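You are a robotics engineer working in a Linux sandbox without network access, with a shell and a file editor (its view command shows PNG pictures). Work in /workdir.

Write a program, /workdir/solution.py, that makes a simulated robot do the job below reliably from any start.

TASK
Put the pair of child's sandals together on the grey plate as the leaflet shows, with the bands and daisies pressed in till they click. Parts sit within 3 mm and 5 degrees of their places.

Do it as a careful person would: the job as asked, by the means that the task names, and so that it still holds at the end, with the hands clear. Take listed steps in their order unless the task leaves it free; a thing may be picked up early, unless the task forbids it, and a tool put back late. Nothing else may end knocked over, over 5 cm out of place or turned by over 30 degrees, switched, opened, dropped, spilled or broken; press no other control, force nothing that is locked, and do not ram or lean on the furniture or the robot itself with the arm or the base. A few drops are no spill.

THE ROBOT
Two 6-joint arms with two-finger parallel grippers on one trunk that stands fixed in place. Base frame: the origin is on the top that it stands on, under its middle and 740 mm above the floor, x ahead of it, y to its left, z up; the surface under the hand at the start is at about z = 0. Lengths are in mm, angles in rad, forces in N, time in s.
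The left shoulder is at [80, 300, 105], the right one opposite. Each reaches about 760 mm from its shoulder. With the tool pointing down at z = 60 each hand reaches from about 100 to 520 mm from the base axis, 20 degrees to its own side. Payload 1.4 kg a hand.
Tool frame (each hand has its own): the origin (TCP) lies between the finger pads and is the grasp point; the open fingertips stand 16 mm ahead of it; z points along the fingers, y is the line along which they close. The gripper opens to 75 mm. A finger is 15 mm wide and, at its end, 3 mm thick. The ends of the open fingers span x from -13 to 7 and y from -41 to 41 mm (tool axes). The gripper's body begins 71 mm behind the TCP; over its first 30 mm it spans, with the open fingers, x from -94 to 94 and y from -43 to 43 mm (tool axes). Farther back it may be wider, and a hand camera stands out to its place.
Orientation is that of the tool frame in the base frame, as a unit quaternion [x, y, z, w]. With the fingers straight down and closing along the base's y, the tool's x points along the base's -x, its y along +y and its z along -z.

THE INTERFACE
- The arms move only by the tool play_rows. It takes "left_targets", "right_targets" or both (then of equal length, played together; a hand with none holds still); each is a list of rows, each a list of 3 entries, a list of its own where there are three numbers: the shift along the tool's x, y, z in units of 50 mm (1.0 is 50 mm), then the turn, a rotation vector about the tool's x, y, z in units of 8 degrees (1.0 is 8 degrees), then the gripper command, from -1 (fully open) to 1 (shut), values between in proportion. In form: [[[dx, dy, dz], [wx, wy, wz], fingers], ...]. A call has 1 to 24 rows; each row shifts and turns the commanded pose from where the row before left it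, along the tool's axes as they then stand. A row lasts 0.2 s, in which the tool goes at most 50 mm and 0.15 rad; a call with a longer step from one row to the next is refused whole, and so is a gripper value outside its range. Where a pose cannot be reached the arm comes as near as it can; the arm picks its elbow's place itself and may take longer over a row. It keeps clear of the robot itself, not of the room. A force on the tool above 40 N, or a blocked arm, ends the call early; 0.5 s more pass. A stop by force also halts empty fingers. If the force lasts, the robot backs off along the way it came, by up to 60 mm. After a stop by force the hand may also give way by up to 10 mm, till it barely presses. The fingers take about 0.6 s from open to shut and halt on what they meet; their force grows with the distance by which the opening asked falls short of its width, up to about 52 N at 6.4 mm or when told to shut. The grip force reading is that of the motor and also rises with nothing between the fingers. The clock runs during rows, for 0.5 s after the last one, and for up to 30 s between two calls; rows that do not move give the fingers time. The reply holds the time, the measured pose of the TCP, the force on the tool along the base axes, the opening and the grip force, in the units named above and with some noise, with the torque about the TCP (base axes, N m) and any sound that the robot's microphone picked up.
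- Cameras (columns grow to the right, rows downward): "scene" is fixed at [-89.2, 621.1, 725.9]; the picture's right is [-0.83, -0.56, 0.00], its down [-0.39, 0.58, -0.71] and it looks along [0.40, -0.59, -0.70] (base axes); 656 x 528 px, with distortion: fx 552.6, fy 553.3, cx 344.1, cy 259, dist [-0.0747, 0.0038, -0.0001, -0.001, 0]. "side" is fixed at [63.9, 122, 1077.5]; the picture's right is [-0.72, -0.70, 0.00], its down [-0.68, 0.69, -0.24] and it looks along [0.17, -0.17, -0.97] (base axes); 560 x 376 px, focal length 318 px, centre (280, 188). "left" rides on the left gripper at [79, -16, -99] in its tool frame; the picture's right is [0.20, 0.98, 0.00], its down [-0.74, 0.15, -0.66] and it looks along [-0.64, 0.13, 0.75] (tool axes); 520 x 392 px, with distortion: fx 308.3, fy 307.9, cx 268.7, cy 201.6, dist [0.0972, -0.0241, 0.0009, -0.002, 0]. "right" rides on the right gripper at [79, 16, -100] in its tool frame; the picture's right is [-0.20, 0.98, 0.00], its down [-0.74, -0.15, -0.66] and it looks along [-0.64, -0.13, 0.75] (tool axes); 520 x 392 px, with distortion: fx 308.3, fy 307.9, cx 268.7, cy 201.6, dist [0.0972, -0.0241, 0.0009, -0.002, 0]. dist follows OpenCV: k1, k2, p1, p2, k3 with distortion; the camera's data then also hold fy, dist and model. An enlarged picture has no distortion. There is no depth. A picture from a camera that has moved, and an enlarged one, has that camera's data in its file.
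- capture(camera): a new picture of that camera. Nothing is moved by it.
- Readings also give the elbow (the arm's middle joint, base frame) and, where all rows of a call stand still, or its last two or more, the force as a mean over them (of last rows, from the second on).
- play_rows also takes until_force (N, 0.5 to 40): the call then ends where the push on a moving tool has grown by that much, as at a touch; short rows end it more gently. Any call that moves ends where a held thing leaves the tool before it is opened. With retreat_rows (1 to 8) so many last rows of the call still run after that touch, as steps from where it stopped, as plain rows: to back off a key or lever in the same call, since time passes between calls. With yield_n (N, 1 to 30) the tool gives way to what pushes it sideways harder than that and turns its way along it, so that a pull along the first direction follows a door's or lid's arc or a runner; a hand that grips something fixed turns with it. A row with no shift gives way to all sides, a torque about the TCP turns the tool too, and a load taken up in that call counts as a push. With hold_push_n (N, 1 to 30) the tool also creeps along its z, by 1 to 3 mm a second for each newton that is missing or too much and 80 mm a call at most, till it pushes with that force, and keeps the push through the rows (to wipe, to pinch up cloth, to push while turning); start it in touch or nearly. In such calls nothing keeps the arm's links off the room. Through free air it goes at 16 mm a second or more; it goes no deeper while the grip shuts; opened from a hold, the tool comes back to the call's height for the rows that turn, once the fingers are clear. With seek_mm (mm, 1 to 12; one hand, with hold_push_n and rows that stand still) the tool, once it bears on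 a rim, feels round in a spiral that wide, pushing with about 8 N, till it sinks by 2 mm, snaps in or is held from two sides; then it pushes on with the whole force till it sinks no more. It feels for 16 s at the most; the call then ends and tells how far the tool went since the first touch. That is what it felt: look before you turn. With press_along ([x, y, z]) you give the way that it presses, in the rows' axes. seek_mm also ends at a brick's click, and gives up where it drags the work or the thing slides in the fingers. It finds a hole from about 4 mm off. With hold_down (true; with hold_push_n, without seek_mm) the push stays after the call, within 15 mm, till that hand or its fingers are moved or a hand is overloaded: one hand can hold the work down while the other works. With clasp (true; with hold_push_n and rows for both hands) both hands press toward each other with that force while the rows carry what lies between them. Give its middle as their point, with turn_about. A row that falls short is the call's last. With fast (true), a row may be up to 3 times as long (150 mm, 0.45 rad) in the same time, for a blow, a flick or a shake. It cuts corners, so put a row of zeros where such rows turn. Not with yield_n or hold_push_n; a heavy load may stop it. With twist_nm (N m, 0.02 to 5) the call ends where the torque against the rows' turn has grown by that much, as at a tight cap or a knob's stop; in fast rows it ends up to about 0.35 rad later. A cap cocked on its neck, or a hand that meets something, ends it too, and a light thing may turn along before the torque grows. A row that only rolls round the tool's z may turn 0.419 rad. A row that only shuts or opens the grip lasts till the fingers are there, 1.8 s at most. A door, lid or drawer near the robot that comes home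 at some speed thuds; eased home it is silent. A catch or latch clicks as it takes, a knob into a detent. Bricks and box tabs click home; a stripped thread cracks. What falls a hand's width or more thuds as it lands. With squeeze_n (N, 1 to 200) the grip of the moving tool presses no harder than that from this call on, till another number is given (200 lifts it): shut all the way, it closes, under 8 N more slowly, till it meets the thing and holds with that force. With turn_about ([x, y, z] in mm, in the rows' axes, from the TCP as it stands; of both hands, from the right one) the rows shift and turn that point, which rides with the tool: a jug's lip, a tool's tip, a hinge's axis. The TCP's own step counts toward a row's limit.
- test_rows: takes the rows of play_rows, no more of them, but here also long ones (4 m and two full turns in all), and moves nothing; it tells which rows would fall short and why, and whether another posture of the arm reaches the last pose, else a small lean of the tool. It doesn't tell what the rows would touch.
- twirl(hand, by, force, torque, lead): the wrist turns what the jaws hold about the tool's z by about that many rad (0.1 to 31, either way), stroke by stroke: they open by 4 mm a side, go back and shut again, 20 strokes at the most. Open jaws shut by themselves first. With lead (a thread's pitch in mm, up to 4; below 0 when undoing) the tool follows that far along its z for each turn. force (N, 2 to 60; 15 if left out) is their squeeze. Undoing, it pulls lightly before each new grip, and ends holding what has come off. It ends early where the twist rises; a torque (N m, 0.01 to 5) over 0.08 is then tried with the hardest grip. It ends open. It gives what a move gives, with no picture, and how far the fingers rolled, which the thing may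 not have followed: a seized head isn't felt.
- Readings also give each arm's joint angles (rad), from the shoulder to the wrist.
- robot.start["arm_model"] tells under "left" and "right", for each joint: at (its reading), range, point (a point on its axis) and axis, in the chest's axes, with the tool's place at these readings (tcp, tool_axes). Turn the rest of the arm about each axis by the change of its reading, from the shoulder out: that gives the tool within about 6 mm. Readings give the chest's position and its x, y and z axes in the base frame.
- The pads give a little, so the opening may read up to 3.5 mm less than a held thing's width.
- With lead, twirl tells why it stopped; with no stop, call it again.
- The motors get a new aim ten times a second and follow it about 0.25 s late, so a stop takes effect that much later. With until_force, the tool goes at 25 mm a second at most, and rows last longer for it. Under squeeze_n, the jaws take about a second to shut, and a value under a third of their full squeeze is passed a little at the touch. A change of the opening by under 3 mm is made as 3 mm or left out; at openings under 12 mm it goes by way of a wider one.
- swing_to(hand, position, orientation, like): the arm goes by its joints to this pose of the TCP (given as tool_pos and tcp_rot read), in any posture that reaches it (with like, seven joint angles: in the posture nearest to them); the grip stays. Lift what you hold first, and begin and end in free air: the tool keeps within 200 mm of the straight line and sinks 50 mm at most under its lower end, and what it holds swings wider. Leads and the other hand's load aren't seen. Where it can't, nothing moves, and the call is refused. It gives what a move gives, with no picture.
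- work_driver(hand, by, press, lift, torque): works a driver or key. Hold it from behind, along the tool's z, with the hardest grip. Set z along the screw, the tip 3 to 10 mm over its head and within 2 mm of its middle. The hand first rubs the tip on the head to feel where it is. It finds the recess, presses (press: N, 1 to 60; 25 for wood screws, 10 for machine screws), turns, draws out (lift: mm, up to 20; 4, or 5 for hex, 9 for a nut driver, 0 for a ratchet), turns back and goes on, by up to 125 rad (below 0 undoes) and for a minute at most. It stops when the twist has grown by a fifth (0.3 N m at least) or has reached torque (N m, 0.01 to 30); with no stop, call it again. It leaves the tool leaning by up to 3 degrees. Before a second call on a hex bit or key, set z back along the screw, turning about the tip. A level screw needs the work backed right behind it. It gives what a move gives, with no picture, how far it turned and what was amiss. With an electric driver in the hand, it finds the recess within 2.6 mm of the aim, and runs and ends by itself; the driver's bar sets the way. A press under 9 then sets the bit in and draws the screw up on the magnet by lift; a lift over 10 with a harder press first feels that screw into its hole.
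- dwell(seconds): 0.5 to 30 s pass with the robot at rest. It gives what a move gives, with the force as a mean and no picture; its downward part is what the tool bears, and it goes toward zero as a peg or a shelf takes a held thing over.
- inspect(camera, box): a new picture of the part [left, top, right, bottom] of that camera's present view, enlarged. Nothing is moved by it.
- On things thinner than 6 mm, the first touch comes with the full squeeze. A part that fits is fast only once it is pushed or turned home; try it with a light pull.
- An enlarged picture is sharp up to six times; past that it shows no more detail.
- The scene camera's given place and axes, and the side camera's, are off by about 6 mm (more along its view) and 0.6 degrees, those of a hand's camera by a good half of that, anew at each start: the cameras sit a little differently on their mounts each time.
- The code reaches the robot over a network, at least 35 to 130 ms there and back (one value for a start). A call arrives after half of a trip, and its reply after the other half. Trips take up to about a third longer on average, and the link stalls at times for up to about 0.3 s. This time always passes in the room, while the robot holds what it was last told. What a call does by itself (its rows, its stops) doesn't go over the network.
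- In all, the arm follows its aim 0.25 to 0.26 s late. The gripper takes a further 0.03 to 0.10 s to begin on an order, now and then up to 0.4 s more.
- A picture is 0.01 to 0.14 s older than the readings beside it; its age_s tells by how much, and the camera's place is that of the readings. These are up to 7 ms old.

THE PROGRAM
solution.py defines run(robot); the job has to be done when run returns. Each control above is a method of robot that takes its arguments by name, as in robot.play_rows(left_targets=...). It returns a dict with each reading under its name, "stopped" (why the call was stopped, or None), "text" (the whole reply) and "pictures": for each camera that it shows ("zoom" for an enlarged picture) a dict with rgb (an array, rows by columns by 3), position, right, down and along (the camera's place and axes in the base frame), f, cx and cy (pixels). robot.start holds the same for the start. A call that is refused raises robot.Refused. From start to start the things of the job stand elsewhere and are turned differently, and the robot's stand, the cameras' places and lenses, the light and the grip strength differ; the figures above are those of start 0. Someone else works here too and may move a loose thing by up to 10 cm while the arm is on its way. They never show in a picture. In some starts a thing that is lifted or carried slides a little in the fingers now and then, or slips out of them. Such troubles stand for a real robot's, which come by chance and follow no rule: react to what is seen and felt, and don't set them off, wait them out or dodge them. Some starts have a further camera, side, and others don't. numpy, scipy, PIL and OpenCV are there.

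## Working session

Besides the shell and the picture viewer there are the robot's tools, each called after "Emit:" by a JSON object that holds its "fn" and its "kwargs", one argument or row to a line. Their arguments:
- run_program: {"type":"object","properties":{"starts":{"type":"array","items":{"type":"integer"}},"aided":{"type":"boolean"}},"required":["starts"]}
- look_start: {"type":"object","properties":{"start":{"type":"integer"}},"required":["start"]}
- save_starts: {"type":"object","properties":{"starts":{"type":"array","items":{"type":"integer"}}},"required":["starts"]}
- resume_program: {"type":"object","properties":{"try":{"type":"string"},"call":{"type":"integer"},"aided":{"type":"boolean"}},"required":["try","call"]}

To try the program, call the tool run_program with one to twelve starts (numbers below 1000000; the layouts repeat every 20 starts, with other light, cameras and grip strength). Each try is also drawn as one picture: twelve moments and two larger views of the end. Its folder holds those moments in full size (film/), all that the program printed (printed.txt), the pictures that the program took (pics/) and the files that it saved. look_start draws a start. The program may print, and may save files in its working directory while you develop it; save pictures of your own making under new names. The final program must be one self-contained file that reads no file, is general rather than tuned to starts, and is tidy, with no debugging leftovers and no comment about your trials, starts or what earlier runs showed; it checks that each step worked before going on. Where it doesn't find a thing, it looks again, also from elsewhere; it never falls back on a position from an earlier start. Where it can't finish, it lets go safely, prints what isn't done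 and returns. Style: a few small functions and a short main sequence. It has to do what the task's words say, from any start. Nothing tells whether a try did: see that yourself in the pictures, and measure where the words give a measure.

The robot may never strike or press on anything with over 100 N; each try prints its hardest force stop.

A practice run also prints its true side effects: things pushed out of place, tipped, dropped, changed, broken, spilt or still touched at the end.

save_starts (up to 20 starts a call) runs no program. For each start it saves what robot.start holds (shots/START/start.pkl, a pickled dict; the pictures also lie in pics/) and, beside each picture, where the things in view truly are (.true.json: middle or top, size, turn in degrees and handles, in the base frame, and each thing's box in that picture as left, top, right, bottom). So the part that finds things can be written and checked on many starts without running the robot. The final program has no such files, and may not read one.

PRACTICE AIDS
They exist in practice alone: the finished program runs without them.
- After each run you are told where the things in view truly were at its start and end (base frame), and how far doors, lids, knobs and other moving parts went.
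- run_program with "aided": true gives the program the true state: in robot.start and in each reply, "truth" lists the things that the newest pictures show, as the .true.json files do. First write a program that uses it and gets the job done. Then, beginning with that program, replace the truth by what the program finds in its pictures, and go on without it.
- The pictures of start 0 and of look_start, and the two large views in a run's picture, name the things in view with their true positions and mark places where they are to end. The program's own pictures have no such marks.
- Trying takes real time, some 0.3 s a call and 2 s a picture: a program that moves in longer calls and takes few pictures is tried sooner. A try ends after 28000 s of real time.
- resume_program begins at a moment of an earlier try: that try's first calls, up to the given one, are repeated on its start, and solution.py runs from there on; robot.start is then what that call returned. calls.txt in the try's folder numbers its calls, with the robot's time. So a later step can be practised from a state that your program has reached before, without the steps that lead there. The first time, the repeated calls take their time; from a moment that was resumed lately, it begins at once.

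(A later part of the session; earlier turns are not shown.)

```bash
cd /workdir; cat src/c_vision.py src/d_find.py
```

```text
# ---------------------------------------------------------------- estimates

class Offsets:
    """Six estimated numbers that are expected to be near a given value."""

    def __init__(self, spread, expected=0.):
        self.spread, self.expected = np.ones(6) * spread, np.ones(6) * expected
        self.value = self.expected.copy()

    def error(self):
        return self.value - self.expected

    def step(self, change):
        self.value = self.value + change


class Pose:
    """An estimated pose that is expected to stay near where it was set."""

    def __init__(self, T, spread):
        self.T, self.expected, self.spread = T, T, np.array(spread, float)

    def error(self):
        return six(inv(self.expected) @ self.T)

    def step(self, change):
        self.T = self.T @ nudge(change)


def spread(mm, degrees):
    return np.r_[np.ones(3) * mm, np.ones(3) * degrees * DEGREE]


FREE, LEVEL = spread(50, 40), spread((50, 50, .2), (.1, .1, 40))
PLAY = (.002, .001, .001, .002, .003, .003)


class Arm:
    """What the pictures have shown of how an arm truly stands for its readings."""

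    def __init__(self, side, mount):
        self.side, self.given_mount = side, mount
        self.offsets = Offsets((.03, .02, .02, .04, .04, .04))
        self.sag = Offsets((1e-6, .002, .002, .01, .015, 1e-6), (0, .002, .003, .015, .02, 0))
        self.mount = Pose(mount, spread(3, .5))

    def unknowns(self):
        return [self.offsets, self.sag, self.mount]

    def bend(self, q):
        return self.offsets.value + self.sag.value * weight_torques(self.side, q)


class Posture:
    """An arm at one moment."""

    def __init__(self, arm, q, opening):
        self.arm, self.q, self.opening = arm, q, opening
        self.play, self.load = Offsets(PLAY), weight_torques(arm.side, q)
        self.joints = joint_twists(arm.side, q)

    def angles(self):
        return self.q + self.arm.offsets.value + self.arm.sag.value * self.load + self.play.value

    def tool(self):
        return links(self.arm.side, self.angles())[-1]

    def effects(self):
        return [(self.play, self.joints), (self.arm.offsets, self.joints), (self.arm.sag, self.joints * self.load)]


class Body:
    """A thing and its pose: in the base frame, or in the frame of the tool that holds it."""

    def __init__(self, kind, side, shape, T, sure=FREE):
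        self.kind, self.side, self.shape, self.holder = kind, side, shape, None
        self.pose = Pose(T, sure)

    def where(self, postures=None):
        return postures[self.holder].tool() @ self.pose.T if self.holder else self.pose.T

    def effects(self, postures):
        carried = postures[self.holder].effects() if self.holder else []
        return [(self.pose, twists(self.where(postures)))] + carried


# ---------------------------------------------------------------- pictures

def camera_pose(picture):
    axes = np.c_[picture['right'], picture['down'], picture['along']]
    return frame(Rotation.from_matrix(axes).as_matrix(), picture['position'])


def sample(image, uv):
    uv = uv.astype(np.float32)
    flat = uv.reshape(-1, uv.shape[-2], 2)
    values = cv2.remap(image, flat[..., 0], flat[..., 1], cv2.INTER_LINEAR, borderMode=cv2.BORDER_CONSTANT)
    return values.reshape(uv.shape[:-1] + image.shape[2:])


def grow(mask, pixels):
    size = 2 * int(np.ceil(pixels)) + 1
    return cv2.dilate(mask, cv2.getStructuringElement(cv2.MORPH_ELLIPSE, (size, size)))


def gripper_pieces(opening):
    """The corners of the convex pieces of a gripper, in its tool frame; the first four are the fingers."""
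    def section(z, back, thickness, s):
        return [(x, s * (opening / 2 + y), z) for x in (back, 7 - .04 * (z - 16)) for y in (0, thickness)]

    def box(*ranges):
        return list(itertools.product(*ranges))

    profile = [(16, -7, 2.2), (-15, -33, 12), (-56, -72, 26)]
    pieces = [section(*a, s) + section(*b, s) for s in (1, -1) for a, b in zip(profile, profile[1:])]
    half = max(opening / 2 + 28, 52)
    pieces += [box((-100, -45), (-half, half), (-40, -60)), box((-100, 12), (-half, half), (-55, -88)),
               box((-98, -8), (-36, 36), (-85, -200))]
    return [np.array(piece, float) for piece in pieces]


def ramp(value, low, high):
    return np.clip((value - low) / (high - low), 0, 1)


def colour_map(rgb, name):
    """A picture in which things of the named colour stand out."""
    r, g, b = np.moveaxis(np.log(rgb + 10), -1, 0)
    maps = {'white': lambda: 2 * b, 'bright': lambda: r + g, 'dark': lambda: -r - g,
            'instep': lambda: ramp(b - r, .3, .7) * ramp(b - g, -.25, -.1),
            'middle': lambda: ramp(g - b, .5, .9) * ramp(r - g, -.1, 0) * ramp(g - r, -.42, -.3),
            'toe': lambda: ramp(r - g, .15, .4) * ramp(b - g, -.05, .15)}
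    return maps[name]().astype(np.float32)


class View:
    """A picture of a hand's camera, freed of distortion, with the postures of the arms at that time."""

    def __init__(self, picture, side, postures, balance=1.):
        self.side, self.postures, self.arm = side, postures, postures[side].arm
        self.focal = np.array([picture['f'], picture.get('fy', picture['f'])])
        self.centre = np.array([picture['cx'], picture['cy']]) - .5
        self.rgb = picture['rgb'].astype(np.float32) * np.float32(balance)
        self.size = self.rgb.shape[1::-1]
        self.blind = np.zeros(self.rgb.shape[:2], np.uint8)
        if 'dist' in picture:
            K = np.c_[np.r_[np.diag(self.focal), [[0, 0]]], np.r_[self.centre, 1]]
            maps = cv2.initUndistortRectifyMap(K, np.array(picture['dist'], float), None, K, self.size, cv2.CV_32FC1)
            self.rgb = cv2.remap(self.rgb, *maps, cv2.INTER_CUBIC, borderMode=cv2.BORDER_REPLICATE).clip(0)
            self.blind = cv2.remap(self.blind, *maps, cv2.INTER_NEAREST, borderValue=1)
        self.blind[[0, -1]] = self.blind[:, [0, -1]] = 1
        self.maps = {}

    def camera(self):
        return self.postures[self.side].tool() @ self.arm.mount.T

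    def effects(self):
        return self.postures[self.side].effects() + [(self.arm.mount, twists(self.camera()))]

    def relative(self, body):
        return inv(self.camera()) @ body.where(self.postures)

    def pixels(self, points):
        """The pixels of points given in the camera's frame."""
        return points[..., :2] / np.maximum(points[..., 2:], 10) * self.focal + self.centre

    def project(self, points):
        return self.pixels(apply(inv(self.camera()), points))

    def rays(self, uv):
        local = np.concatenate([(uv - self.centre) / self.focal, np.ones(uv.shape[:-1] + (1,))], -1)
        return unit(local) @ self.camera()[:3, :3].T

    def on_level(self, uv, z):
        eye, rays = self.camera()[:3, 3], self.rays(uv)
        return eye + rays * ((z - eye[2]) / np.minimum(rays[..., 2], -1e-3))[..., None]

    def map(self, name):
        if name not in self.maps:
            self.maps[name] = colour_map(cv2.GaussianBlur(self.rgb, (0, 0), .7), name)
        return self.maps[name]

    def draw(self, shape, T, mask=None):
        """The mask of a shape whose pose in the camera's frame is T."""
        mask = np.zeros_like(self.blind) if mask is None else mask
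        points = apply(T, shape.corners)
        corners = np.round(self.pixels(points) * 16).astype(np.int32)
        facing = ((shape.normals @ T[:3, :3].T) * points[shape.ends - 1]).sum(1) < 0
        for i in np.flatnonzero(facing):
            cv2.fillPoly(mask, [corners[shape.ends[i] - len(shape.faces[i]):shape.ends[i]]], 1, shift=4)
        return mask

    def grippers(self):
        mask = np.zeros_like(self.blind)
        for posture in self.postures.values():
            T = inv(self.camera()) @ posture.tool()
            for piece in gripper_pieces(posture.opening):
                points = apply(T, piece)
                if points[:, 2].max() > 20 and (posture.arm is self.arm or points[:, 2].min() > 20):
                    cv2.fillConvexPoly(mask, cv2.convexHull(np.round(self.pixels(points)).astype(np.int32)), 1)
        return mask

    def clear(self, covers=(), margin=1.5):
        """The pixels that neither a gripper nor one of the covering bodies hides."""
        mask = self.grippers()
        for body in covers:
            if self.sees(body):
                self.draw(body.shape, self.relative(body), mask)
        return 1 - (grow(mask, margin * self.focal[0] / 140) | grow(self.blind, 3))

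    def sees(self, body):
        centre = apply(self.relative(body), body.shape.centre)
        reach = 1.5 * body.shape.radius * self.focal[0] / max(centre[2], 10)
        return centre[2] > 20 and (abs(self.pixels(centre) - np.divide(self.size, 2)) < np.divide(self.size, 2) + reach).all()


# ---------------------------------------------------------------- measuring and fitting

class Sighting:
    """Points of a body, each with a line in a picture on which it was seen to lie."""

    def __init__(self, view, body, found, expected):
        self.view, self.body, self.expected = view, body, expected
        self.points, self.uv, self.normals, self.weights = [np.concatenate(part) for part in zip(*found)]

    def misses(self):
        uv = self.view.pixels(apply(self.view.relative(self.body), self.points))
        return ((uv - self.uv) * self.normals).sum(1)

    def agreement(self, pixels=1.):
        return self.weights[abs(self.misses()) < pixels].sum()

    def equations(self, tolerance):
        C = self.view.camera()
        world = apply(self.body.where(self.view.postures), self.points)
        local = apply(inv(C), world)
        misses = ((self.view.pixels(local) - self.uv) * self.normals).sum(1)
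        slope = self.normals * self.view.focal / local[:, 2:]
        slope = np.c_[slope, -(slope * local[:, :2]).sum(1) / local[:, 2]] @ C[:3, :3].T
        J = np.c_[slope, np.cross(world, slope)]
        weights = self.weights / (1 + (misses / tolerance) ** 2) ** 2 / max(tolerance, .7) ** 2
        return J.T @ (J * weights[:, None]), J.T @ (misses * weights)


NOTHING = (np.zeros((0, 3)), np.zeros((0, 2)), np.zeros((0, 2)), np.zeros(0))


def find_rim(view, shape, T, colour, rim, clear, reach):
    """Looks across each visible edge for the step out of the body's colour."""
    points = apply(T, rim[:, 0])
    tangent, outward, first, second = np.moveaxis(rim[:, 1:] @ T[:3, :3].T, 1, 0)
    front = [(normal * points).sum(1) < 0 for normal in (first, second)]
    uv = view.pixels(points)
    normals = unit(view.pixels(points + .1 * tangent) - uv)[:, ::-1] * (1, -1)
    normals *= np.sign((normals * (view.pixels(points + .1 * outward) - uv)).sum(1))[:, None]
    keep = (front[0] != front[1]) & (points[:, 2] > 20) & (sample(clear, uv) > 0)
    if rim[:, 4].any():
        keep &= sample(view.draw(getattr(shape, 'leather', shape), T), uv + 2 * normals) == 0
    if not keep.any():
        return NOTHING, 0
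    uv, normals = uv[keep], normals[keep]
    steps = np.arange(-reach - 3, reach + 3.1, .5)
    lines = uv[:, None] + steps[:, None] * normals[:, None]
    level = sample(view.map(colour), lines)
    change = length(gaussian_filter1d(sample(view.rgb, lines), 1.5, axis=1, order=1))
    score = np.clip(np.roll(level, 4, 1) - np.roll(level, -4, 1), 0, .7) * (sample(clear, lines) > 0)
    score *= (change >= np.roll(change, 1, 1)) & (change >= np.roll(change, -1, 1)) & (abs(steps) <= reach)
    best = (score * change ** .5 / (1 + (steps / reach) ** 2)).argmax(1)
    i = np.arange(len(uv))
    before, peak, after = [change[i, (best + k) % len(steps)] for k in (-1, 0, 1)]
    offset = steps[best] + .25 * np.clip((after - before) / np.maximum(2 * peak - before - after, 1e-6), -1, 1)
    good = score[i, best] > .12
    return (rim[keep, 0][good], (uv + offset[:, None] * normals)[good], normals[good], np.ones(good.sum())), len(uv)


def find_holes(view, shape, T, clear, reach):
    """Finds the middle of each visible hole from its dark disc and then from its rim."""
    found, expected = [NOTHING], 0
    rays, radii = at_height(circle(1, 24), 0), np.arange(-1.6, 1.61, .1)
    for *place, radius in shape.holes:
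        local = apply(T, place)
        if T[:3, 2] @ unit(local) > -.25 or not sample(clear, view.pixels(apply(T, place + radius * rays))).all():
            continue
        expected += 16
        middle, wide = np.array(place), min(reach * local[2] / view.focal[0], 12)
        grid = np.arange(-wide - 2 * radius, wide + 2 * radius, .5)
        patch = middle + np.stack(np.broadcast_arrays(grid[None], grid[:, None], 0), -1)
        dark = sample(view.map('dark'), view.pixels(apply(T, patch)))
        blob = cv2.GaussianBlur(dark, (0, 0), 1.2 * radius) - cv2.GaussianBlur(dark, (0, 0), 3 * radius)
        middle = patch.reshape(-1, 3)[(blob * (length(patch - middle) <= wide + .5)).argmax()]
        for _ in range(3):
            lines = middle + rays[:, None] * (radius + radii)[:, None]
            light = sample(view.rgb, view.pixels(apply(T, lines))).mean(-1)
            rise = gaussian_filter1d(light, 2, axis=1, order=1)
            weights = np.maximum(rise - .6 * rise.max(1, keepdims=True), 0) + 1e-9
            offsets = weights @ radii / weights.sum(1)
            move = 2 * offsets @ rays / len(rays)
            middle = middle + move
        round_enough = (offsets - rays @ move).std() < .3 and abs(offsets.mean()) < .6
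        if round_enough and np.median(light[:, 0] / light[:, -1].clip(1)) < .85:
            found.append((np.array([place] * 2), view.pixels(apply(T, [middle] * 2)), np.eye(2), np.full(2, 8.)))
    return found, expected


def measure(view, body, clear, reach):
    T = view.relative(body)
    found, expected = find_holes(view, body.shape, T, clear, reach)
    for colour, rim in body.shape.rims:
        edges, count = find_rim(view, body.shape, T, colour, rim, clear, reach)
        found.append(edges)
        expected += count
    return Sighting(view, body, found, expected)


def solve(sightings, unknowns, tolerance, rounds=2):
    """Changes the unknowns so that the bodies' points fall where they were seen."""
    index = {id(unknown): slice(6 * i, 6 * i + 6) for i, unknown in enumerate(unknowns)}
    stiffness = np.concatenate([unknown.spread for unknown in unknowns]) ** -2
    for _ in range(rounds):
        H, g = np.diag(stiffness), stiffness * np.concatenate([unknown.error() for unknown in unknowns])
        for sighting in sightings:
            effect = np.zeros((6, len(g)))
            for sign, effects in ((1, sighting.body.effects(sighting.view.postures)), (-1, sighting.view.effects())):
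                for unknown, twist in effects:
                    if id(unknown) in index:
                        effect[:, index[id(unknown)]] += sign * twist
            curvature, gradient = sighting.equations(tolerance)
            H += effect.T @ curvature @ effect
            g += effect.T @ gradient
        for unknown, change in zip(unknowns, np.linalg.solve(H, -g).reshape(-1, 6)):
            unknown.step(change)


def plays(views):
    return list({id(p.play): p.play for view in views for p in view.postures.values()}.values())


def track(views, bodies, unknowns, reaches=(10, 6, 4, 2.5), covers=lambda view, body: ()):
    """Measures and fits in turn, each time nearer to the expected edges."""
    pairs = [(view, body, view.clear(covers(view, body))) for view in views for body in bodies if view.sees(body)]
    sightings = []
    for reach in reaches:
        sightings = [measure(view, body, clear, reach) for view, body, clear in pairs]
        solve(sightings, unknowns, reach / 3)
    return sightings


def support(sightings, body, pixels=1.):
    """The share of a body's expected edges that were found in place, and their number."""
    own = [s for s in sightings if s.body is body]
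    agreeing = sum(s.agreement(pixels) for s in own)
    return agreeing / max(sum(s.expected for s in own), 1), agreeing


# ---------------------------------------------------------------- finding things

class Ground:
    """A picture laid onto a level plane over the work area."""
    CORNER, EXTENT = np.array([40., -660.]), np.array([660, 1360])

    def __init__(self, view, z, step):
        self.step = step
        x, y = [np.arange(0, extent, step) + start for start, extent in zip(self.CORNER, self.EXTENT)]
        points = np.stack(np.broadcast_arrays(x[None], y[:, None], z), -1)
        local = apply(inv(view.camera()), points)
        self.uv = view.pixels(local)
        steep = view.camera()[2, 3] - z > .4 * length(local)
        self.seen = (sample(view.clear(margin=4), self.uv) > 0) & steep & (local[..., 2] > 20)

    def lay(self, image):
        return sample(image, self.uv)

    def cells(self, points):
        return (points - self.CORNER) / self.step

    def places(self, cells):
        return cells * self.step + self.CORNER


def hole_patterns(view, z=25.):
    """Where dark dots form the pattern of a sole's holes: side, level pose and the dots' pixels."""
    ground = Ground(view, z, 1.)
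    dark = ground.lay(view.map('dark'))
    blob = cv2.GaussianBlur(dark, (0, 0), 1.8) - cv2.GaussianBlur(dark, (0, 0), 4.5)
    peaks = (blob == cv2.dilate(blob, np.ones((7, 7)))) & (blob > .22) & (cv2.erode(ground.seen.view(np.uint8), np.ones((9, 9))) > 0)
    cells = np.argwhere(peaks)[:, ::-1].astype(float)
    ring = sample(cv2.GaussianBlur(dark, (0, 0), .8), cells[:, None] + circle(5.5, 12)) if len(cells) else np.zeros((0, 12))
    cells = cells[cv2.GaussianBlur(dark, (0, 0), 1.)[peaks] - np.sort(ring, 1)[:, -3] > .35]
    dots = ground.places(cells) @ (1, 1j)
    while len(dots) >= 5:
        tree, best = cKDTree(np.c_[dots.real, dots.imag]), (0,)
        for side, (i, j) in itertools.product(SIDE, itertools.combinations(range(8), 2)):
            pattern = HOLES @ (1, 1j * SIDE[side])
            factor = (dots[:, None] - dots) / (pattern[i] - pattern[j])
            a, b = np.nonzero(abs(abs(factor) - 1) < .12)
            if len(a) and abs(pattern[i] - pattern[j]) > 55:
                places = dots[a, None] + factor[a, b, None] * (pattern - pattern[i])
                distance, nearest = tree.query(np.stack([places.real, places.imag], -1))
                scores = np.maximum(1 - (distance / 4) ** 2, 0).sum(1)
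                k = scores.argmax()
                if scores[k] > best[0]:
                    best = (scores[k], side, distance[k] < 4, nearest[k], factor[a[k], b[k]], places[k, 0], pattern[0])
        if best[0] < 4.3:
            return
        _, side, hit, nearest, factor, first, first_in_pattern = best
        origin, matched = first - factor * first_in_pattern, dots[nearest[hit]]
        yield (side, shift(origin.real, origin.imag, z) @ turn('z', np.angle(factor)), hit,
               view.project(np.c_[matched.real, matched.imag, np.full(hit.sum(), z)]))
        dots = np.delete(dots, nearest[hit])


def holed_soles(view, shapes):
    """Sightings of the cork platforms and footbeds in a picture, each with a body of its own."""
    for side, T, hit, uv in hole_patterns(view):
        inner = view.project(apply(T, at_height(HOLES[hit] * (1, SIDE[side]) * (1, .6) + (9, 0), 0)))
        red, green, blue = np.median(sample(view.rgb, inner), 0) + 10
        kind = 'cork' if red > 1.5 * blue else 'footbed'
        body = Body(kind, side, shapes[kind, side], T @ shift(z=-THICKNESS[kind]), spread((50, 50, 15), (6, 6, 40)))
        points = np.repeat(body.shape.holes[hit, :3], 2, 0)
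        dots = (points, np.repeat(uv, 2, 0), np.tile(np.eye(2), (len(uv), 1)), np.full(len(points), 8.))
        solve([Sighting(view, body, [dots], 0)], [body.pose], 4, 4)
        sightings = track([view], [body], [body.pose], (4, 2.5))
        share, count = support(sightings, body)
        if share > .55 and count >= 64:
            yield sightings[0]


def match_outline(views, colour, rim, z, yaws, step=2.5):
    """Level poses at which the pictures' edges run along a flat figure's rim, the best first."""
    total, seen = 0, 0
    for view in views:
        ground = Ground(view, z, step)
        level = cv2.GaussianBlur(ground.lay(cv2.GaussianBlur(view.map(colour), (0, 0), 1.)), (0, 0), .8)
        inner = cv2.erode(ground.seen.view(np.uint8), np.ones((5, 5)))
        slope = np.dstack(np.gradient(level)[::-1])
        total, seen = total - slope / (length(slope)[..., None] + .05) * inner[..., None], seen + inner
    field = (total / np.maximum(seen, 1)[..., None]).astype(np.float32)
    half = int(length(rim[:, 0, :2]).max() / step) + 2
    found = []
    for yaw in yaws:
        R = turn('z', yaw)[:2, :2]
        kernel = np.zeros((2 * half + 1, 2 * half + 1, 2), np.float32)
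        column, row = np.round(rim[:, 0, :2] @ R.T / step).astype(int).T + half
        np.add.at(kernel, (row, column), rim[:, 2, :2] @ R.T / len(rim))
        score = sum(cv2.filter2D(field[..., k], -1, kernel[..., k], borderType=cv2.BORDER_CONSTANT) for k in (0, 1))
        peaks = (score == cv2.dilate(score, np.ones((21, 21)))) & (score > .6 * score.max())
        found += [(score[row, column], shift(*ground.places(np.array([column, row])), z) @ turn('z', yaw))
                  for row, column in np.argwhere(peaks)]
    return sorted(found, key=lambda item: -item[0])
```

```bash
cd /workdir; cat dev/lib.py dev/u1.py dev/expbase.py dev/e4.py; cat show_starts.py
```

```text
import glob,pickle,sys,time
for _f in sorted(glob.glob('/workdir/src/[a-y]_*.py')): exec(compile(open(_f).read(),_f,'exec'))
np.set_printoptions(precision=2, suppress=True, linewidth=170)
def save(name,im): cv2.imwrite('/workdir/pics/'+name+'.png',np.clip(im,0,255).astype(np.uint8)[...,::-1] if im.ndim==3 else im)
def tile(ims,cols):
    ims=list(ims); ims+= [ims[0]*0]*(-len(ims)%cols); return np.vstack([np.hstack(ims[i:i+cols]) for i in range(0,len(ims),cols)])
def jq(r,h): return np.array(r[h+'_joint angles'])[[0,1,3,4,5,6]]
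def load_old(run,start=None):
    L=pickle.load(open(f'/workdir/runs/{run}/log.pkl','rb'))
    st=L[-1]['start'] if L[-1]['tag']=='start' else pickle.load(open(f'/workdir/shots/{start}/start.pkl','rb'))
    arms={h:Arm(h,inv(links(h,np.array(st['arm_model'][h]['at'])[[0,1,3,4,5,6]])[-1])@camera_pose(st['pictures'][h])) for h in SIDE}
    views=[];last=None
    for l in L:
        if l['tag']=='start': continue
        c=l['cam']
        if last is None or last['r']['clock']!=l['r']['clock'] or last['cam']!=c:
            P={h:Posture(arms[h],inverse(h,camera_pose(l['pic'])@inv(arms[h].given_mount)) if h==c else jq(l['r'],h),l['r'][h+'_grip_width']) for h in SIDE}
        v=View(l['pic'],c,P);v.tag=l['tag'];v.truth=l.get('truth');views.append(v);last=l
    return arms,views,st
def overlay(view,bodies=(),sightings=(),scale=1,grip=False):
    im=cv2.resize(np.clip(view.rgb,0,255).astype(np.uint8),None,fx=scale,fy=scale,interpolation=cv2.INTER_CUBIC)
    def dot(p,c,r=0): cv2.circle(im,tuple(int(round(v)) for v in (p+.5)*scale-.5),r,c,-1)
    masks=[(view.draw(b.shape,view.relative(b)),(255,0,0)) for b in bodies if view.sees(b)]+([(view.grippers(),(0,255,255))] if grip else [])
    for m,c in masks:
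        for k in cv2.findContours(m,cv2.RETR_LIST,cv2.CHAIN_APPROX_NONE)[0]:
            for p in k[:,0]: dot(p,c)
    for s in sightings:
        if s.view is view:
            for p,m in zip(s.uv,s.misses()): dot(p,(0,0,255) if abs(m)<1 else (255,0,255),1)
    return im
def rectify(view,F,xr,yr,res):
    x,y=np.meshgrid(np.arange(*xr,res),np.arange(yr[1],yr[0],-res))
    uv=view.project(apply(F,np.stack([x,y,0*x],-1))).astype(np.float32)
    return cv2.remap(view.rgb,uv[...,0],uv[...,1],cv2.INTER_CUBIC),sample(view.clear(margin=4),uv)
def grid(im,xr,yr,res,step=10):
    im=np.clip(im,0,255).astype(np.uint8)
    for x in range(int(np.ceil(xr[0]/step))*step,int(xr[1]),step):
        u=int(round((x-xr[0])/res)); im[:,u]=im[:,u]*.6+np.array([255,60,60])*.4; cv2.putText(im,str(x),(u+1,10),0,.35,(255,255,0),1)
    for y in range(int(np.ceil((yr[0]+.01)/step))*step,int(yr[1]),step):
        v=int(round((yr[1]-y)/res)); im[v]=im[v]*.6+np.array([255,60,60])*.4; cv2.putText(im,str(y),(1,v-1),0,.35,(255,255,0),1)
    return im
from lib import *
t=time.time();shapes={(k,s):sole_shape(k,s) for k in THICKNESS for s in SIDE};print(time.time()-t)
for st in (0,3,8,11,13,15,18,19):
    arms,views,start=load_old(f'008_start{st}')
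    views=[v for v in views if v.tag=='survey']
    for h in SIDE:
        c=np.array([np.median(v.rgb[250:330,240:300].reshape(-1,3),0) for v in views if v.side==h]);lc=np.log(c[:,[0,2]]/c[:,1:2])
        print(st,h,'finger',c[:,1].round(),lc.mean(0),lc.std(0))
        for v in views:
            if v.side==h: v.rgb*=np.float32(np.exp(-np.r_[np.median(lc,0)[0],0,np.median(lc,0)[1]]))
    t=time.time()
    for i,v in enumerate(views):
        print(i,[(s.body.kind[0]+s.body.side[0],round(support([s],s.body)[0],2),int(s.body.pose.T[1,3])) for s in holed_soles(v,shapes)],end=' ')
    print(time.time()-t)

import pickle, time
np.set_printoptions(precision=2, suppress=True, linewidth=160)
DOWN=np.diag([-1.,1,-1,1])
def pose(x,y,z,yaw=0,pitch=0,roll=0):
    "yaw about z, then lean (pitch>0: fingers point forward along yaw), roll about tool z"
    return shift(x,y,z)@turn('z',np.radians(yaw))@turn('y',-np.radians(pitch))@DOWN@turn('z',np.radians(roll))
def read(r,h): return frame(Rotation.from_quat(r[h+'_tcp_rot']).as_matrix(),r[h+'_tool_pos'])
def joints(r,h): return np.array(r[h+'_joint angles'])[[0,1,3,4,5,6]]
class Ex:
    def __init__(s,robot):
        s.robot=robot; s.r=robot.start; s.cmd={h:read(s.r,h) for h in SIDE}; s.g={h:-1 for h in SIDE}; s.log=[]
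    def rows(s,h,path,g):
        out=[];T=s.cmd[h]
        for P in path:
            D=inv(T)@P; out.append([list(D[:3,3]/50),list(np.degrees(rotvec(D))/8),g]); T=P
        return out
    def play(s,h,path,g=None,**k):
        if g is not None: s.g[h]=g
        for i in range(0,len(path),24):
            s.r=s.robot.play_rows(**{h+'_targets':s.rows(h,path[i:i+24],s.g[h])},**k); s.cmd[h]=path[i:i+24][-1]
        return s.r
    def jmove(s,h,T,g=None,still=1):
        q0,q1=inverse(h,s.cmd[h]),inverse(h,T)
        if slack(q1)<0: print('unreachable',h,T[:3,3],q1); return False
        n=1
        while True:
            path=[forward(h,q0+(q1-q0)*i/n) for i in range(n+1)]
            if all(np.linalg.norm((inv(a)@b)[:3,3])<45 and np.linalg.norm(rotvec(inv(a)@b))<.14 for a,b in zip(path,path[1:])): break
            n+=1
        s.play(h,path[1:]+[T]*still,g); return True
    def line(s,h,T,step=20,g=None,still=0,**k):
        A=s.cmd[h];rv=rotvec(inv(A)@T);d=T[:3,3]-A[:3,3]
        n=int(max(1,np.ceil(np.linalg.norm(d)/step),np.ceil(np.linalg.norm(rv)/.1)))
        return s.play(h,[frame(A[:3,:3]@Rotation.from_rotvec(rv*i/n).as_matrix(),A[:3,3]+d*i/n) for i in range(1,n+1)]+[T]*still,g,**k)
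    def err(s,h):
        M=read(s.r,h);C=s.cmd[h]; return np.r_[M[:3,3]-C[:3,3],np.degrees(rotvec(M@inv(C)))]
    def shot(s,c,box=None,tag=''):
        z=s.robot.inspect(camera=c,box=[int(v) for v in box]) if box is not None else s.robot.capture(camera=c)
        p=list(z['pictures'].values())[0]
        s.log.append(dict(cam=c,box=box,pic=p,tag=tag,r={k:v for k,v in s.r.items() if k!='pictures'},cmd=dict(s.cmd),truth=z.get('truth')))
        return p
    def save(s): pickle.dump(s.log,open('log.pkl','wb'))
def cam_T(p):
    R=np.c_[p['right'],p['down'],p['along']]; u,_,v=np.linalg.svd(R); return frame(u@v,p['position'])
def mount(start,h): return inv(read(start,h))@cam_T(start['pictures'][h])
def lowest(T):
    pts=[[0,41,16],[0,-41,16]]+[[x,y,z] for x in(-94,110) for y in(-60,60) for z in (-71,-130)]
    return apply(T,pts)[:,2].min()
def look(M,P,dist,az,el,spin,px=(0,-.33)):
    "tool pose whose camera sees P along normalized pixel px, from azimuth az/elevation el (deg)"
    C=turn('z',np.radians(az))@turn('y',np.radians(el))@frame(np.array([[0,0,1],[1,0,0],[0,1,0.]]))@turn('z',np.radians(spin))
    C[:3,3]=np.array(P)-dist*C[:3,2]
    C=C@turn('y',-np.arctan(px[0]))@turn('x',np.arctan(px[1]))
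    return C@inv(M)
def proj(p,P):
    X=apply(inv(cam_T(p)),P); return X[...,:2]/X[...,2:]*p['f']+[p['cx'],p['cy']]
SURVEY=[[-0.8,-0.42,2.04,1.34,1.01,1.71],[-0.63,0.34,1.2,1.4,1.02,1.88],[-0.14,-0.57,2.05,1.37,0.88,1.8],[0.27,-0.14,1.67,1.24,0.94,1.86],
[0.11,0.1,1.19,1.41,1.03,0.69],[0.6,0.6,0.95,1.45,1.5,1.8],[0.75,0.1,1.6,1.4,1.57,0.4],[1.25,0.1,1.48,1.38,2.27,-1.63],[0.97,-0.18,1.85,1.37,2.47,-1.76],[-0.07,0.15,1.29,1.16,2.19,-1.44],[0.2,-0.26,1.98,1.37,2.25,-1.65],[0,-0.2,1.9,1.3,1.57,0]]
def run(robot):
    e=Ex(robot)
    for h in SIDE: e.jmove(h,forward(h,np.array(SURVEY[-1])),g=1,still=0)
    for h in SIDE:
        for q in SURVEY:
            e.jmove(h,forward(h,np.array(q)),still=1); e.shot(h,tag='survey')
            if e.r['stopped'] or abs(e.err(h)).max()>6: print(q,e.r['stopped'],e.err(h))
    e.shot('left',[180,90,360,226],tag='tip');e.shot('right',[180,90,360,226],tag='tip')
    for h in SIDE:
        e.play(h,[e.cmd[h]]*4,g=-1);e.shot(h,[130,60,390,256],tag='open')
    e.log.append(dict(tag='start',start={k:v for k,v in robot.start.items()}))
    e.save()
import json,glob,sys
for s in map(int,sys.argv[1:]):
    seen={}
    for c in ['scene','side','left','right']:
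        try: d=json.load(open(f'shots/{s}/pics/000_{c}.true.json'))
        except: continue
        for t in d['things']:
            seen[(t['name'],tuple(t.get('centre',[0])))]=t
    print('--',s)
    for k,t in seen.items():
        if 'size' not in t: print(t); continue
        if 'cork' in t['name'] or 'footbed' in t['name']: 
            if t['tilt']==0: continue
        print('  %-24s'%t['name'],[int(v) for v in t['centre']],t['yaw'],t['tilt'], {a:b for a,b in t.items() if a not in ('name','centre','size','yaw','tilt','foot_top_z','box')} or '')
```

View /workdir/start0/pics/000_scene.png

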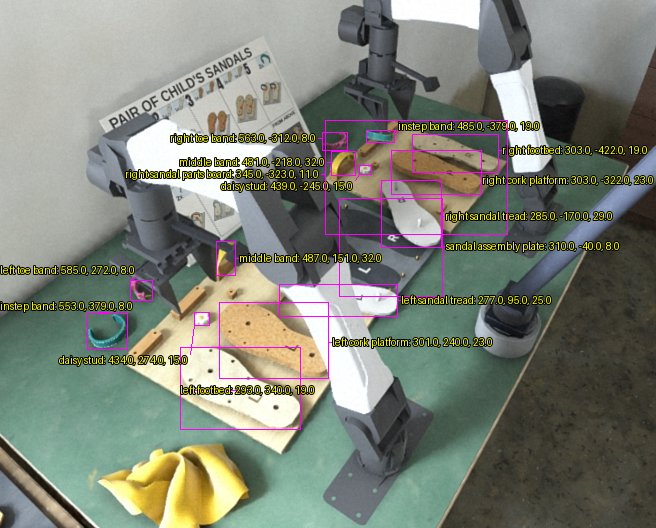

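```bash
cd /workdir; ls pics runs; python show_starts.py $(seq 0 19); python - <<'E'
import json
d=json.load(open('shots/6/pics/000_scene.true.json'))
print(d.keys())
for t in d['things']: print(t)
E
```

```text
pics:
m.png
m2.png
m3.png
m4.png
scenes0.png
scenes1.png

runs:
002_start1
003_start6
004_start6
005_start6
006_start6
007_start6
008_start0
008_start11
008_start13
008_start15
008_start18
008_start19
008_start3
008_start8
-- 0
  sandal assembly plate    [310, -40, 8] -90.0 0 
  left sandal tread        [277, 95, 25] 23.0 3 
  right sandal tread       [285, -170, 29] 142.0 0 
  instep band              [553, 379, 8] -93.0 90 
  middle band              [487, 151, 32] 5.0 0 
  left toe band            [585, 272, 8] 119.0 91 
  daisy stud               [434, 274, 15] -36.0 0 
  instep band              [485, -379, 19] -74.0 66 
  middle band              [481, -218, 32] 0.0 0 
  right toe band           [563, -312, 8] 92.0 91 
  daisy stud               [439, -245, 15] -131.0 0 
  right sandal parts board [345, -323, 11] -90.0 0 
-- 1
  sandal assembly plate    [287, 30, 8] -86.0 0 
  left sandal tread        [273, 207, 29] 0.0 0 
  right sandal tread       [273, -157, 29] 0.0 0 
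  instep band              [457, 396, 19] -76.0 67 
  middle band              [451, 203, 32] 0.0 0 
  left toe band            [515, 290, 8] 169.0 91 
  daisy stud               [423, 291, 15] 108.0 0 
  instep band              [440, -454, 8] 74.0 90 
  middle band              [451, -153, 32] 0.0 0 
  right toe band           [451, -263, 31] 0.0 0 
  daisy stud               [408, -157, 15] 69.0 0 
  left sandal parts board  [315, 308, 11] -90.0 0 
-- 2
  sandal assembly plate    [252, 9, 8] -89.0 0 
  left sandal tread        [255, 208, 29] -3.0 0 
  right sandal tread       [316, -103, 28] 7.0 4 
  instep band              [452, 440, 14] -135.0 102 
  middle band              [494, 277, 8] -147.0 90 
  left toe band            [438, 305, 31] -3.0 0 
  daisy stud               [419, 392, 15] 42.0 0 
  instep band              [503, -331, 9] -171.0 91 
  middle band              [494, -439, 8] -53.0 90 
  right toe band           [451, -263, 31] 0.0 0 
  daisy stud               [409, -235, 15] 159.0 0 
  left sandal parts board  [302, 307, 11] -93.0 0 
-- 3
  sandal assembly plate    [311, 77, 8] -87.0 0 
  left sandal tread        [235, 227, 25] -17.0 10 
  right sandal tread       [282, -75, 27] 18.0 4 
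  instep band              [533, 436, 13] -152.0 96 
  middle band              [501, 253, 32] 0.0 0 
  left toe band            [507, 352, 20] -77.0 42 
  daisy stud               [450, 308, 21] -90.0 0 
  instep band              [520, -395, 8] 123.0 90 
  middle band              [499, -102, 32] 0.0 0 
  right toe band           [499, -212, 31] 0.0 0 
  daisy stud               [455, -248, 15] 154.0 0 
  left sandal parts board  [365, 358, 11] -90.0 0 
-- 4
  sandal assembly plate    [280, -25, 8] -90.0 0 
  left sandal tread        [205, 102, 25] 149.0 7 
  right sandal tread       [304, -161, 26] 173.0 7 
  instep band              [480, 411, 8] 42.0 90 
  middle band              [451, 145, 32] 0.0 0 
  left toe band            [451, 255, 31] 0.0 0 
  daisy stud               [388, 167, 15] 93.0 0 
  instep band              [451, -418, 40] 0.0 0 
  middle band              [451, -203, 32] 0.0 0 
  right toe band           [412, -328, 16] -64.0 91 
  daisy stud               [409, -443, 15] -144.0 0 
  right sandal parts board [315, -308, 11] -90.0 0 
-- 5
  sandal assembly plate    [267, -71, 8] -89.0 0 
  left sandal tread        [188, 54, 25] 35.0 7 
  right sandal tread       [296, -215, 25] 7.0 7 
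  instep band              [407, 365, 13] -132.0 90 
  middle band              [436, 109, 32] 1.0 0 
  left toe band            [545, 198, 8] 82.0 91 
  daisy stud               [348, 69, 15] -19.0 0 
  instep band              [463, -466, 20] -19.0 84 
  middle band              [450, -258, 32] 1.0 0 
  right toe band           [453, -415, 15] -40.0 80 
  daisy stud               [394, -294, 15] 7.0 0 
  right sandal parts board [316, -365, 11] -89.0 0 
-- 6
  sandal assembly plate    [327, -9, 8] -90.0 0 
  left sandal tread        [319, 192, 29] 1.0 0 
  right sandal tread       [292, -130, 26] -143.0 4 
  instep band              [500, 422, 23] 68.0 75 
  middle band              [582, 305, 8] 63.0 90 
  left toe band            [494, 302, 31] 1.0 0 
  daisy stud               [471, 196, 15] 120.0 0 
  instep band              [463, -355, 16] 59.0 90 
  middle band              [498, -187, 32] 0.0 0 
  right toe band           [498, -297, 31] 0.0 0 
  daisy stud               [447, -242, 21] -90.0 0 
  left sandal parts board  [359, 293, 11] -89.0 0 
-- 7
  sandal assembly plate    [303, 61, 8] -90.0 0 
  left sandal tread        [323, 257, 29] 0.0 0 
  right sandal tread       [238, -68, 24] -16.0 8 
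  instep band              [578, 465, 8] 160.0 90 
  middle band              [467, 203, 13] -50.0 84 
  left toe band            [585, 358, 8] 26.0 91 
  daisy stud               [453, 384, 15] 178.0 0 
  instep band              [493, -322, 40] 1.0 0 
  middle band              [488, -107, 32] 1.0 0 
  right toe band           [491, -217, 31] 1.0 0 
  daisy stud               [446, -231, 15] 105.0 0 
  left sandal parts board  [365, 358, 11] -90.0 0 
-- 8
  sandal assembly plate    [259, -20, 8] -90.0 0 
  left sandal tread        [270, 160, 29] 0.0 0 
  right sandal tread       [273, -207, 29] 0.0 0 
  instep band              [513, 361, 8] -152.0 90 
  middle band              [412, 20, 8] 3.0 90 
  left toe band            [517, 260, 8] 15.0 91 
  daisy stud               [410, 117, 15] 54.0 0 
  instep band              [459, -439, 19] 105.0 71 
  middle band              [451, -203, 32] 0.0 0 
  right toe band           [451, -313, 31] 0.0 0 
  daisy stud               [411, -170, 15] 117.0 0 
  right sandal parts board [315, -308, 11] -90.0 0 
-- 9
  sandal assembly plate    [264, 24, 8] -96.0 0 
  left sandal tread        [273, 207, 29] 0.0 0 
  right sandal tread       [179, -113, 21] -155.0 0 
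  instep band              [513, 432, 8] -23.0 90 
  middle band              [443, 257, 30] -95.0 177 
  left toe band            [495, 335, 8] 78.0 91 
  daisy stud               [429, 138, 12] 177.0 90 
  instep band              [442, -375, 40] 3.0 0 
  middle band              [433, -160, 32] 3.0 0 
  right toe band           [438, -270, 31] 3.0 0 
  daisy stud               [386, -180, 15] -80.0 0 
  left sandal parts board  [315, 308, 11] -90.0 0 
-- 10
  sandal assembly plate    [330, -75, 8] -90.0 0 
  left sandal tread        [275, 54, 26] 42.0 5 
  right sandal tread       [269, -236, 26] -179.0 12 
  instep band              [478, 372, 13] -114.0 96 
  middle band              [501, 103, 32] 0.0 0 
  left toe band            [546, 220, 25] 86.0 8 
  daisy stud               [462, 93, 15] -29.0 0 
  instep band              [553, -469, 8] -166.0 91 
  middle band              [490, -252, 32] 3.0 0 
  right toe band           [495, -362, 31] 3.0 0 
  daisy stud               [453, -300, 17] -92.0 43 
  right sandal parts board [359, -363, 11] -87.0 0 
-- 11
  sandal assembly plate    [280, 25, 8] -90.0 0 
  left sandal tread        [238, 200, 29] 4.0 0 
  right sandal tread       [286, -135, 26] 6.0 17 
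  instep band              [469, 457, 9] -135.0 92 
  middle band              [503, 278, 8] 41.0 90 
  left toe band            [451, 313, 31] 0.0 0 
  daisy stud               [399, 152, 7] -155.0 27 
  instep band              [508, -333, 30] -98.0 175 
  middle band              [466, -171, 22] 5.0 177 
  right toe band           [430, -310, 16] -179.0 91 
  daisy stud               [383, -209, 21] -84.0 0 
  left sandal parts board  [315, 308, 11] -90.0 0 
-- 12
  sandal assembly plate    [329, -65, 8] -93.0 0 
  left sandal tread        [322, 49, 25] 159.0 5 
  right sandal tread       [323, -261, 29] -2.0 0 
  instep band              [500, 353, 13] -154.0 91 
  middle band              [501, 103, 32] 0.0 0 
  left toe band            [501, 213, 31] 0.0 0 
  daisy stud               [450, 158, 21] -90.0 0 
  instep band              [535, -446, 13] -12.0 98 
  middle band              [501, -262, 32] -2.0 0 
  right toe band           [498, -372, 31] -2.0 0 
  daisy stud               [464, -238, 15] 91.0 0 
  right sandal parts board [362, -363, 11] -92.0 0 
-- 13
  sandal assembly plate    [269, 27, 8] -95.0 0 
  left sandal tread        [264, 206, 29] 0.0 0 
  right sandal tread       [260, -164, 29] 0.0 0 
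  instep band              [443, 415, 40] 0.0 0 
  middle band              [442, 200, 32] 0.0 0 
  left toe band            [465, 310, 19] -9.0 23 
  daisy stud               [398, 300, 15] -11.0 0 
  instep band              [497, -394, 8] -28.0 90 
  middle band              [438, -161, 32] 0.0 0 
  right toe band           [502, -189, 8] 163.0 91 
  daisy stud               [387, -215, 21] -90.0 0 
  left sandal parts board  [307, 306, 11] -90.0 0 
-- 14
  sandal assembly plate    [257, 34, 8] -94.0 0 
  left sandal tread        [208, 158, 25] -163.0 7 
  right sandal tread       [222, -133, 25] -22.0 11 
  instep band              [451, 418, 40] 0.0 0 
  middle band              [435, 113, 8] 17.0 90 
  left toe band            [489, 341, 21] 180.0 146 
  daisy stud               [422, 311, 15] -135.0 0 
  instep band              [455, -385, 21] 179.0 46 
  middle band              [435, -170, 32] -1.0 0 
  right toe band           [434, -279, 31] -1.0 0 
  daisy stud               [383, -184, 15] 53.0 0 
  left sandal parts board  [315, 308, 11] -90.0 0 
-- 15
  sandal assembly plate    [312, 128, 8] -95.0 0 
  left sandal tread        [323, 307, 29] 0.0 0 
  right sandal tread       [306, -66, 29] 2.0 0 
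  instep band              [497, 557, 20] 102.0 83 
  middle band              [501, 303, 32] 0.0 0 
  left toe band            [501, 413, 31] 0.0 0 
  daisy stud               [462, 364, 17] -68.0 41 
  instep band              [539, -123, 8] -160.0 90 
  middle band              [483, -54, 32] 2.0 0 
  right toe band           [465, -134, 16] -100.0 91 
  daisy stud               [461, -274, 15] 96.0 0 
{'name': 'duster', 'centre': [264.0, 655.0, 19.0], 'corners': [[177.0, 686.0, 11.0], [175.0, 601.0, 20.0], [312.0, 626.0, 18.0], [344.0, 706.0, 26.0]], 'top_z': 59.0, 'own_corners': [[333.0, 700.0, 1.0], [312.0, 626.0, 18.0], [174.0, 604.0, 1.0], [177.0, 686.0, 11.0]], 'lies_open': 0.24}
-- 16
  sandal assembly plate    [280, 75, 8] -90.0 0 
  left sandal tread        [273, 257, 29] 0.0 0 
  right sandal tread       [196, -82, 26] -172.0 13 
  instep band              [431, 548, 8] 102.0 90 
  middle band              [437, 231, 16] 83.0 90 
  left toe band            [487, 351, 9] -104.0 93 
  daisy stud               [411, 362, 15] -34.0 0 
  instep band              [446, -359, 20] 74.0 84 
  middle band              [451, -103, 32] 0.0 0 
  right toe band           [465, -242, 22] -19.0 51 
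  daisy stud               [355, -81, 15] -132.0 0 
  left sandal parts board  [315, 358, 11] -90.0 0 
-- 17
  sandal assembly plate    [259, 124, 8] -82.0 0 
  left sandal tread        [273, 307, 29] 0.0 0 
  right sandal tread       [246, -39, 29] 15.0 0 
  instep band              [536, 444, 17] -69.0 86 
  middle band              [451, 303, 32] 0.0 0 
  left toe band            [541, 425, 8] -69.0 92 
  daisy stud               [400, 358, 21] -90.0 0 
  instep band              [470, -336, 8] -62.0 91 
  middle band              [451, -53, 32] 0.0 0 
  right toe band           [440, -206, 16] -174.0 91 
  daisy stud               [424, -144, 14] 53.0 27 
{'name': 'duster', 'centre': [214.0, 655.0, 19.0], 'corners': [[127.0, 686.0, 11.0], [125.0, 601.0, 20.0], [262.0, 626.0, 18.0], [294.0, 706.0, 26.0]], 'top_z': 59.0, 'own_corners': [[283.0, 700.0, 1.0], [262.0, 626.0, 18.0], [124.0, 604.0, 1.0], [127.0, 686.0, 11.0]], 'lies_open': 0.24}
-- 18
  sandal assembly plate    [280, -75, 8] -90.0 0 
  left sandal tread        [273, 107, 29] 0.0 0 
  right sandal tread       [262, -255, 29] 2.0 0 
  instep band              [451, 318, 40] 0.0 0 
  middle band              [437, 56, 16] 90.0 113 
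  left toe band            [457, -55, 8] -105.0 91 
  daisy stud               [400, 158, 21] -90.0 0 
  instep band              [459, -517, 13] -86.0 98 
  middle band              [440, -243, 32] 2.0 0 
  right toe band           [445, -353, 31] 2.0 0 
  daisy stud               [391, -300, 21] -88.0 0 
  right sandal parts board [308, -354, 11] -88.0 0 
-- 19
  sandal assembly plate    [271, 135, 8] -92.0 0 
  left sandal tread        [273, 307, 29] 0.0 0 
  right sandal tread       [273, -57, 29] 0.0 0 
  instep band              [446, 548, 20] -98.0 67 
  middle band              [451, 303, 32] 0.0 0 
  left toe band            [499, 433, 8] 71.0 91 
  daisy stud               [400, 358, 21] -90.0 0 
  instep band              [484, -336, 8] -64.0 90 
  middle band              [451, -53, 32] 0.0 0 
  right toe band           [451, -163, 31] 0.0 0 
  daisy stud               [409, -52, 15] -123.0 0 
  left sandal parts board  [315, 408, 11] -90.0 0 
dict_keys(['time_s', 'things'])
{'name': 'sandal assembly plate', 'centre': [327.0, -9.0, 8.0], 'size': [200.0, 236.0, 16.0], 'yaw': -90.0, 'tilt': 0, 'foot_top_z': [0.0, 16.0], 'box': [281, 206, 419, 324]}
{'name': 'left sandal tread', 'centre': [319.0, 192.0, 29.0], 'size': [210.0, 80.0, 25.0], 'yaw': 1.0, 'tilt': 0, 'foot_top_z': [16.0, 41.0], 'box': [254, 174, 338, 228]}
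{'name': 'left cork platform', 'centre': [317.0, 292.0, 23.0], 'size': [210.0, 80.0, 14.0], 'yaw': 1.0, 'tilt': 0, 'foot_top_z': [16.0, 30.0], 'box': [228, 147, 312, 201]}
{'name': 'left footbed', 'centre': [314.0, 392.0, 19.0], 'size': [210.0, 80.0, 5.0], 'yaw': 1.0, 'tilt': 0, 'foot_top_z': [16.0, 21.0], 'box': [205, 128, 287, 175]}
{'name': 'right sandal tread', 'centre': [292.0, -130.0, 26.0], 'size': [210.0, 80.0, 25.0], 'yaw': -143.0, 'tilt': 4, 'foot_top_z': [7.0, 44.0], 'box': [351, 266, 377, 344]}
{'name': 'right cork platform', 'centre': [320.0, -291.0, 23.0], 'size': [210.0, 80.0, 14.0], 'yaw': 0.0, 'tilt': 0, 'foot_top_z': [16.0, 30.0], 'box': [395, 315, 488, 394]}
{'name': 'right footbed', 'centre': [320.0, -391.0, 19.0], 'size': [210.0, 80.0, 5.0], 'yaw': 0.0, 'tilt': 0, 'foot_top_z': [16.0, 21.0], 'box': [431, 354, 525, 435]}
{'name': 'instep band', 'centre': [500.0, 422.0, 23.0], 'size': [16.0, 60.0, 60.0], 'yaw': 68.0, 'tilt': 75, 'foot_top_z': [4.0, 42.0], 'box': [292, 104, 316, 118]}
{'name': 'middle band', 'centre': [582.0, 305.0, 8.0], 'size': [16.0, 74.0, 44.0], 'yaw': 63.0, 'tilt': 90, 'foot_top_z': [0.0, 16.0], 'box': [344, 118, 375, 135]}
{'name': 'left toe band', 'centre': [494.0, 302.0, 31.0], 'size': [24.0, 67.0, 42.0], 'yaw': 1.0, 'tilt': 0, 'foot_top_z': [10.0, 52.0], 'box': [318, 126, 343, 146]}
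{'name': 'daisy stud', 'centre': [471.0, 196.0, 15.0], 'size': [24.0, 24.0, 14.0], 'yaw': 120.0, 'tilt': 0, 'foot_top_z': [8.0, 22.0], 'box': [344, 165, 355, 174]}
{'name': 'instep band', 'centre': [463.0, -355.0, 16.0], 'size': [16.0, 60.0, 60.0], 'yaw': 59.0, 'tilt': 90, 'foot_top_z': [8.0, 24.0], 'box': [503, 323, 540, 357]}
{'name': 'middle band', 'centre': [498.0, -187.0, 32.0], 'size': [16.0, 74.0, 44.0], 'yaw': 0.0, 'tilt': 0, 'foot_top_z': [10.0, 55.0], 'box': [481, 276, 489, 285]}
{'name': 'right toe band', 'centre': [498.0, -297.0, 31.0], 'size': [24.0, 67.0, 42.0], 'yaw': 0.0, 'tilt': 0, 'foot_top_z': [10.0, 52.0], 'box': [499, 297, 526, 322]}
{'name': 'daisy stud', 'centre': [447.0, -242.0, 21.0], 'size': [24.0, 24.0, 14.0], 'yaw': -90.0, 'tilt': 0, 'foot_top_z': [15.0, 28.0], 'box': [468, 296, 481, 308]}
{'name': 'left sandal parts board', 'centre': [359.0, 293.0, 11.0], 'size': [300.0, 310.0, 22.0], 'yaw': -89.0, 'tilt': 0, 'foot_top_z': [0.0, 22.0], 'box': [195, 107, 378, 244]}
```

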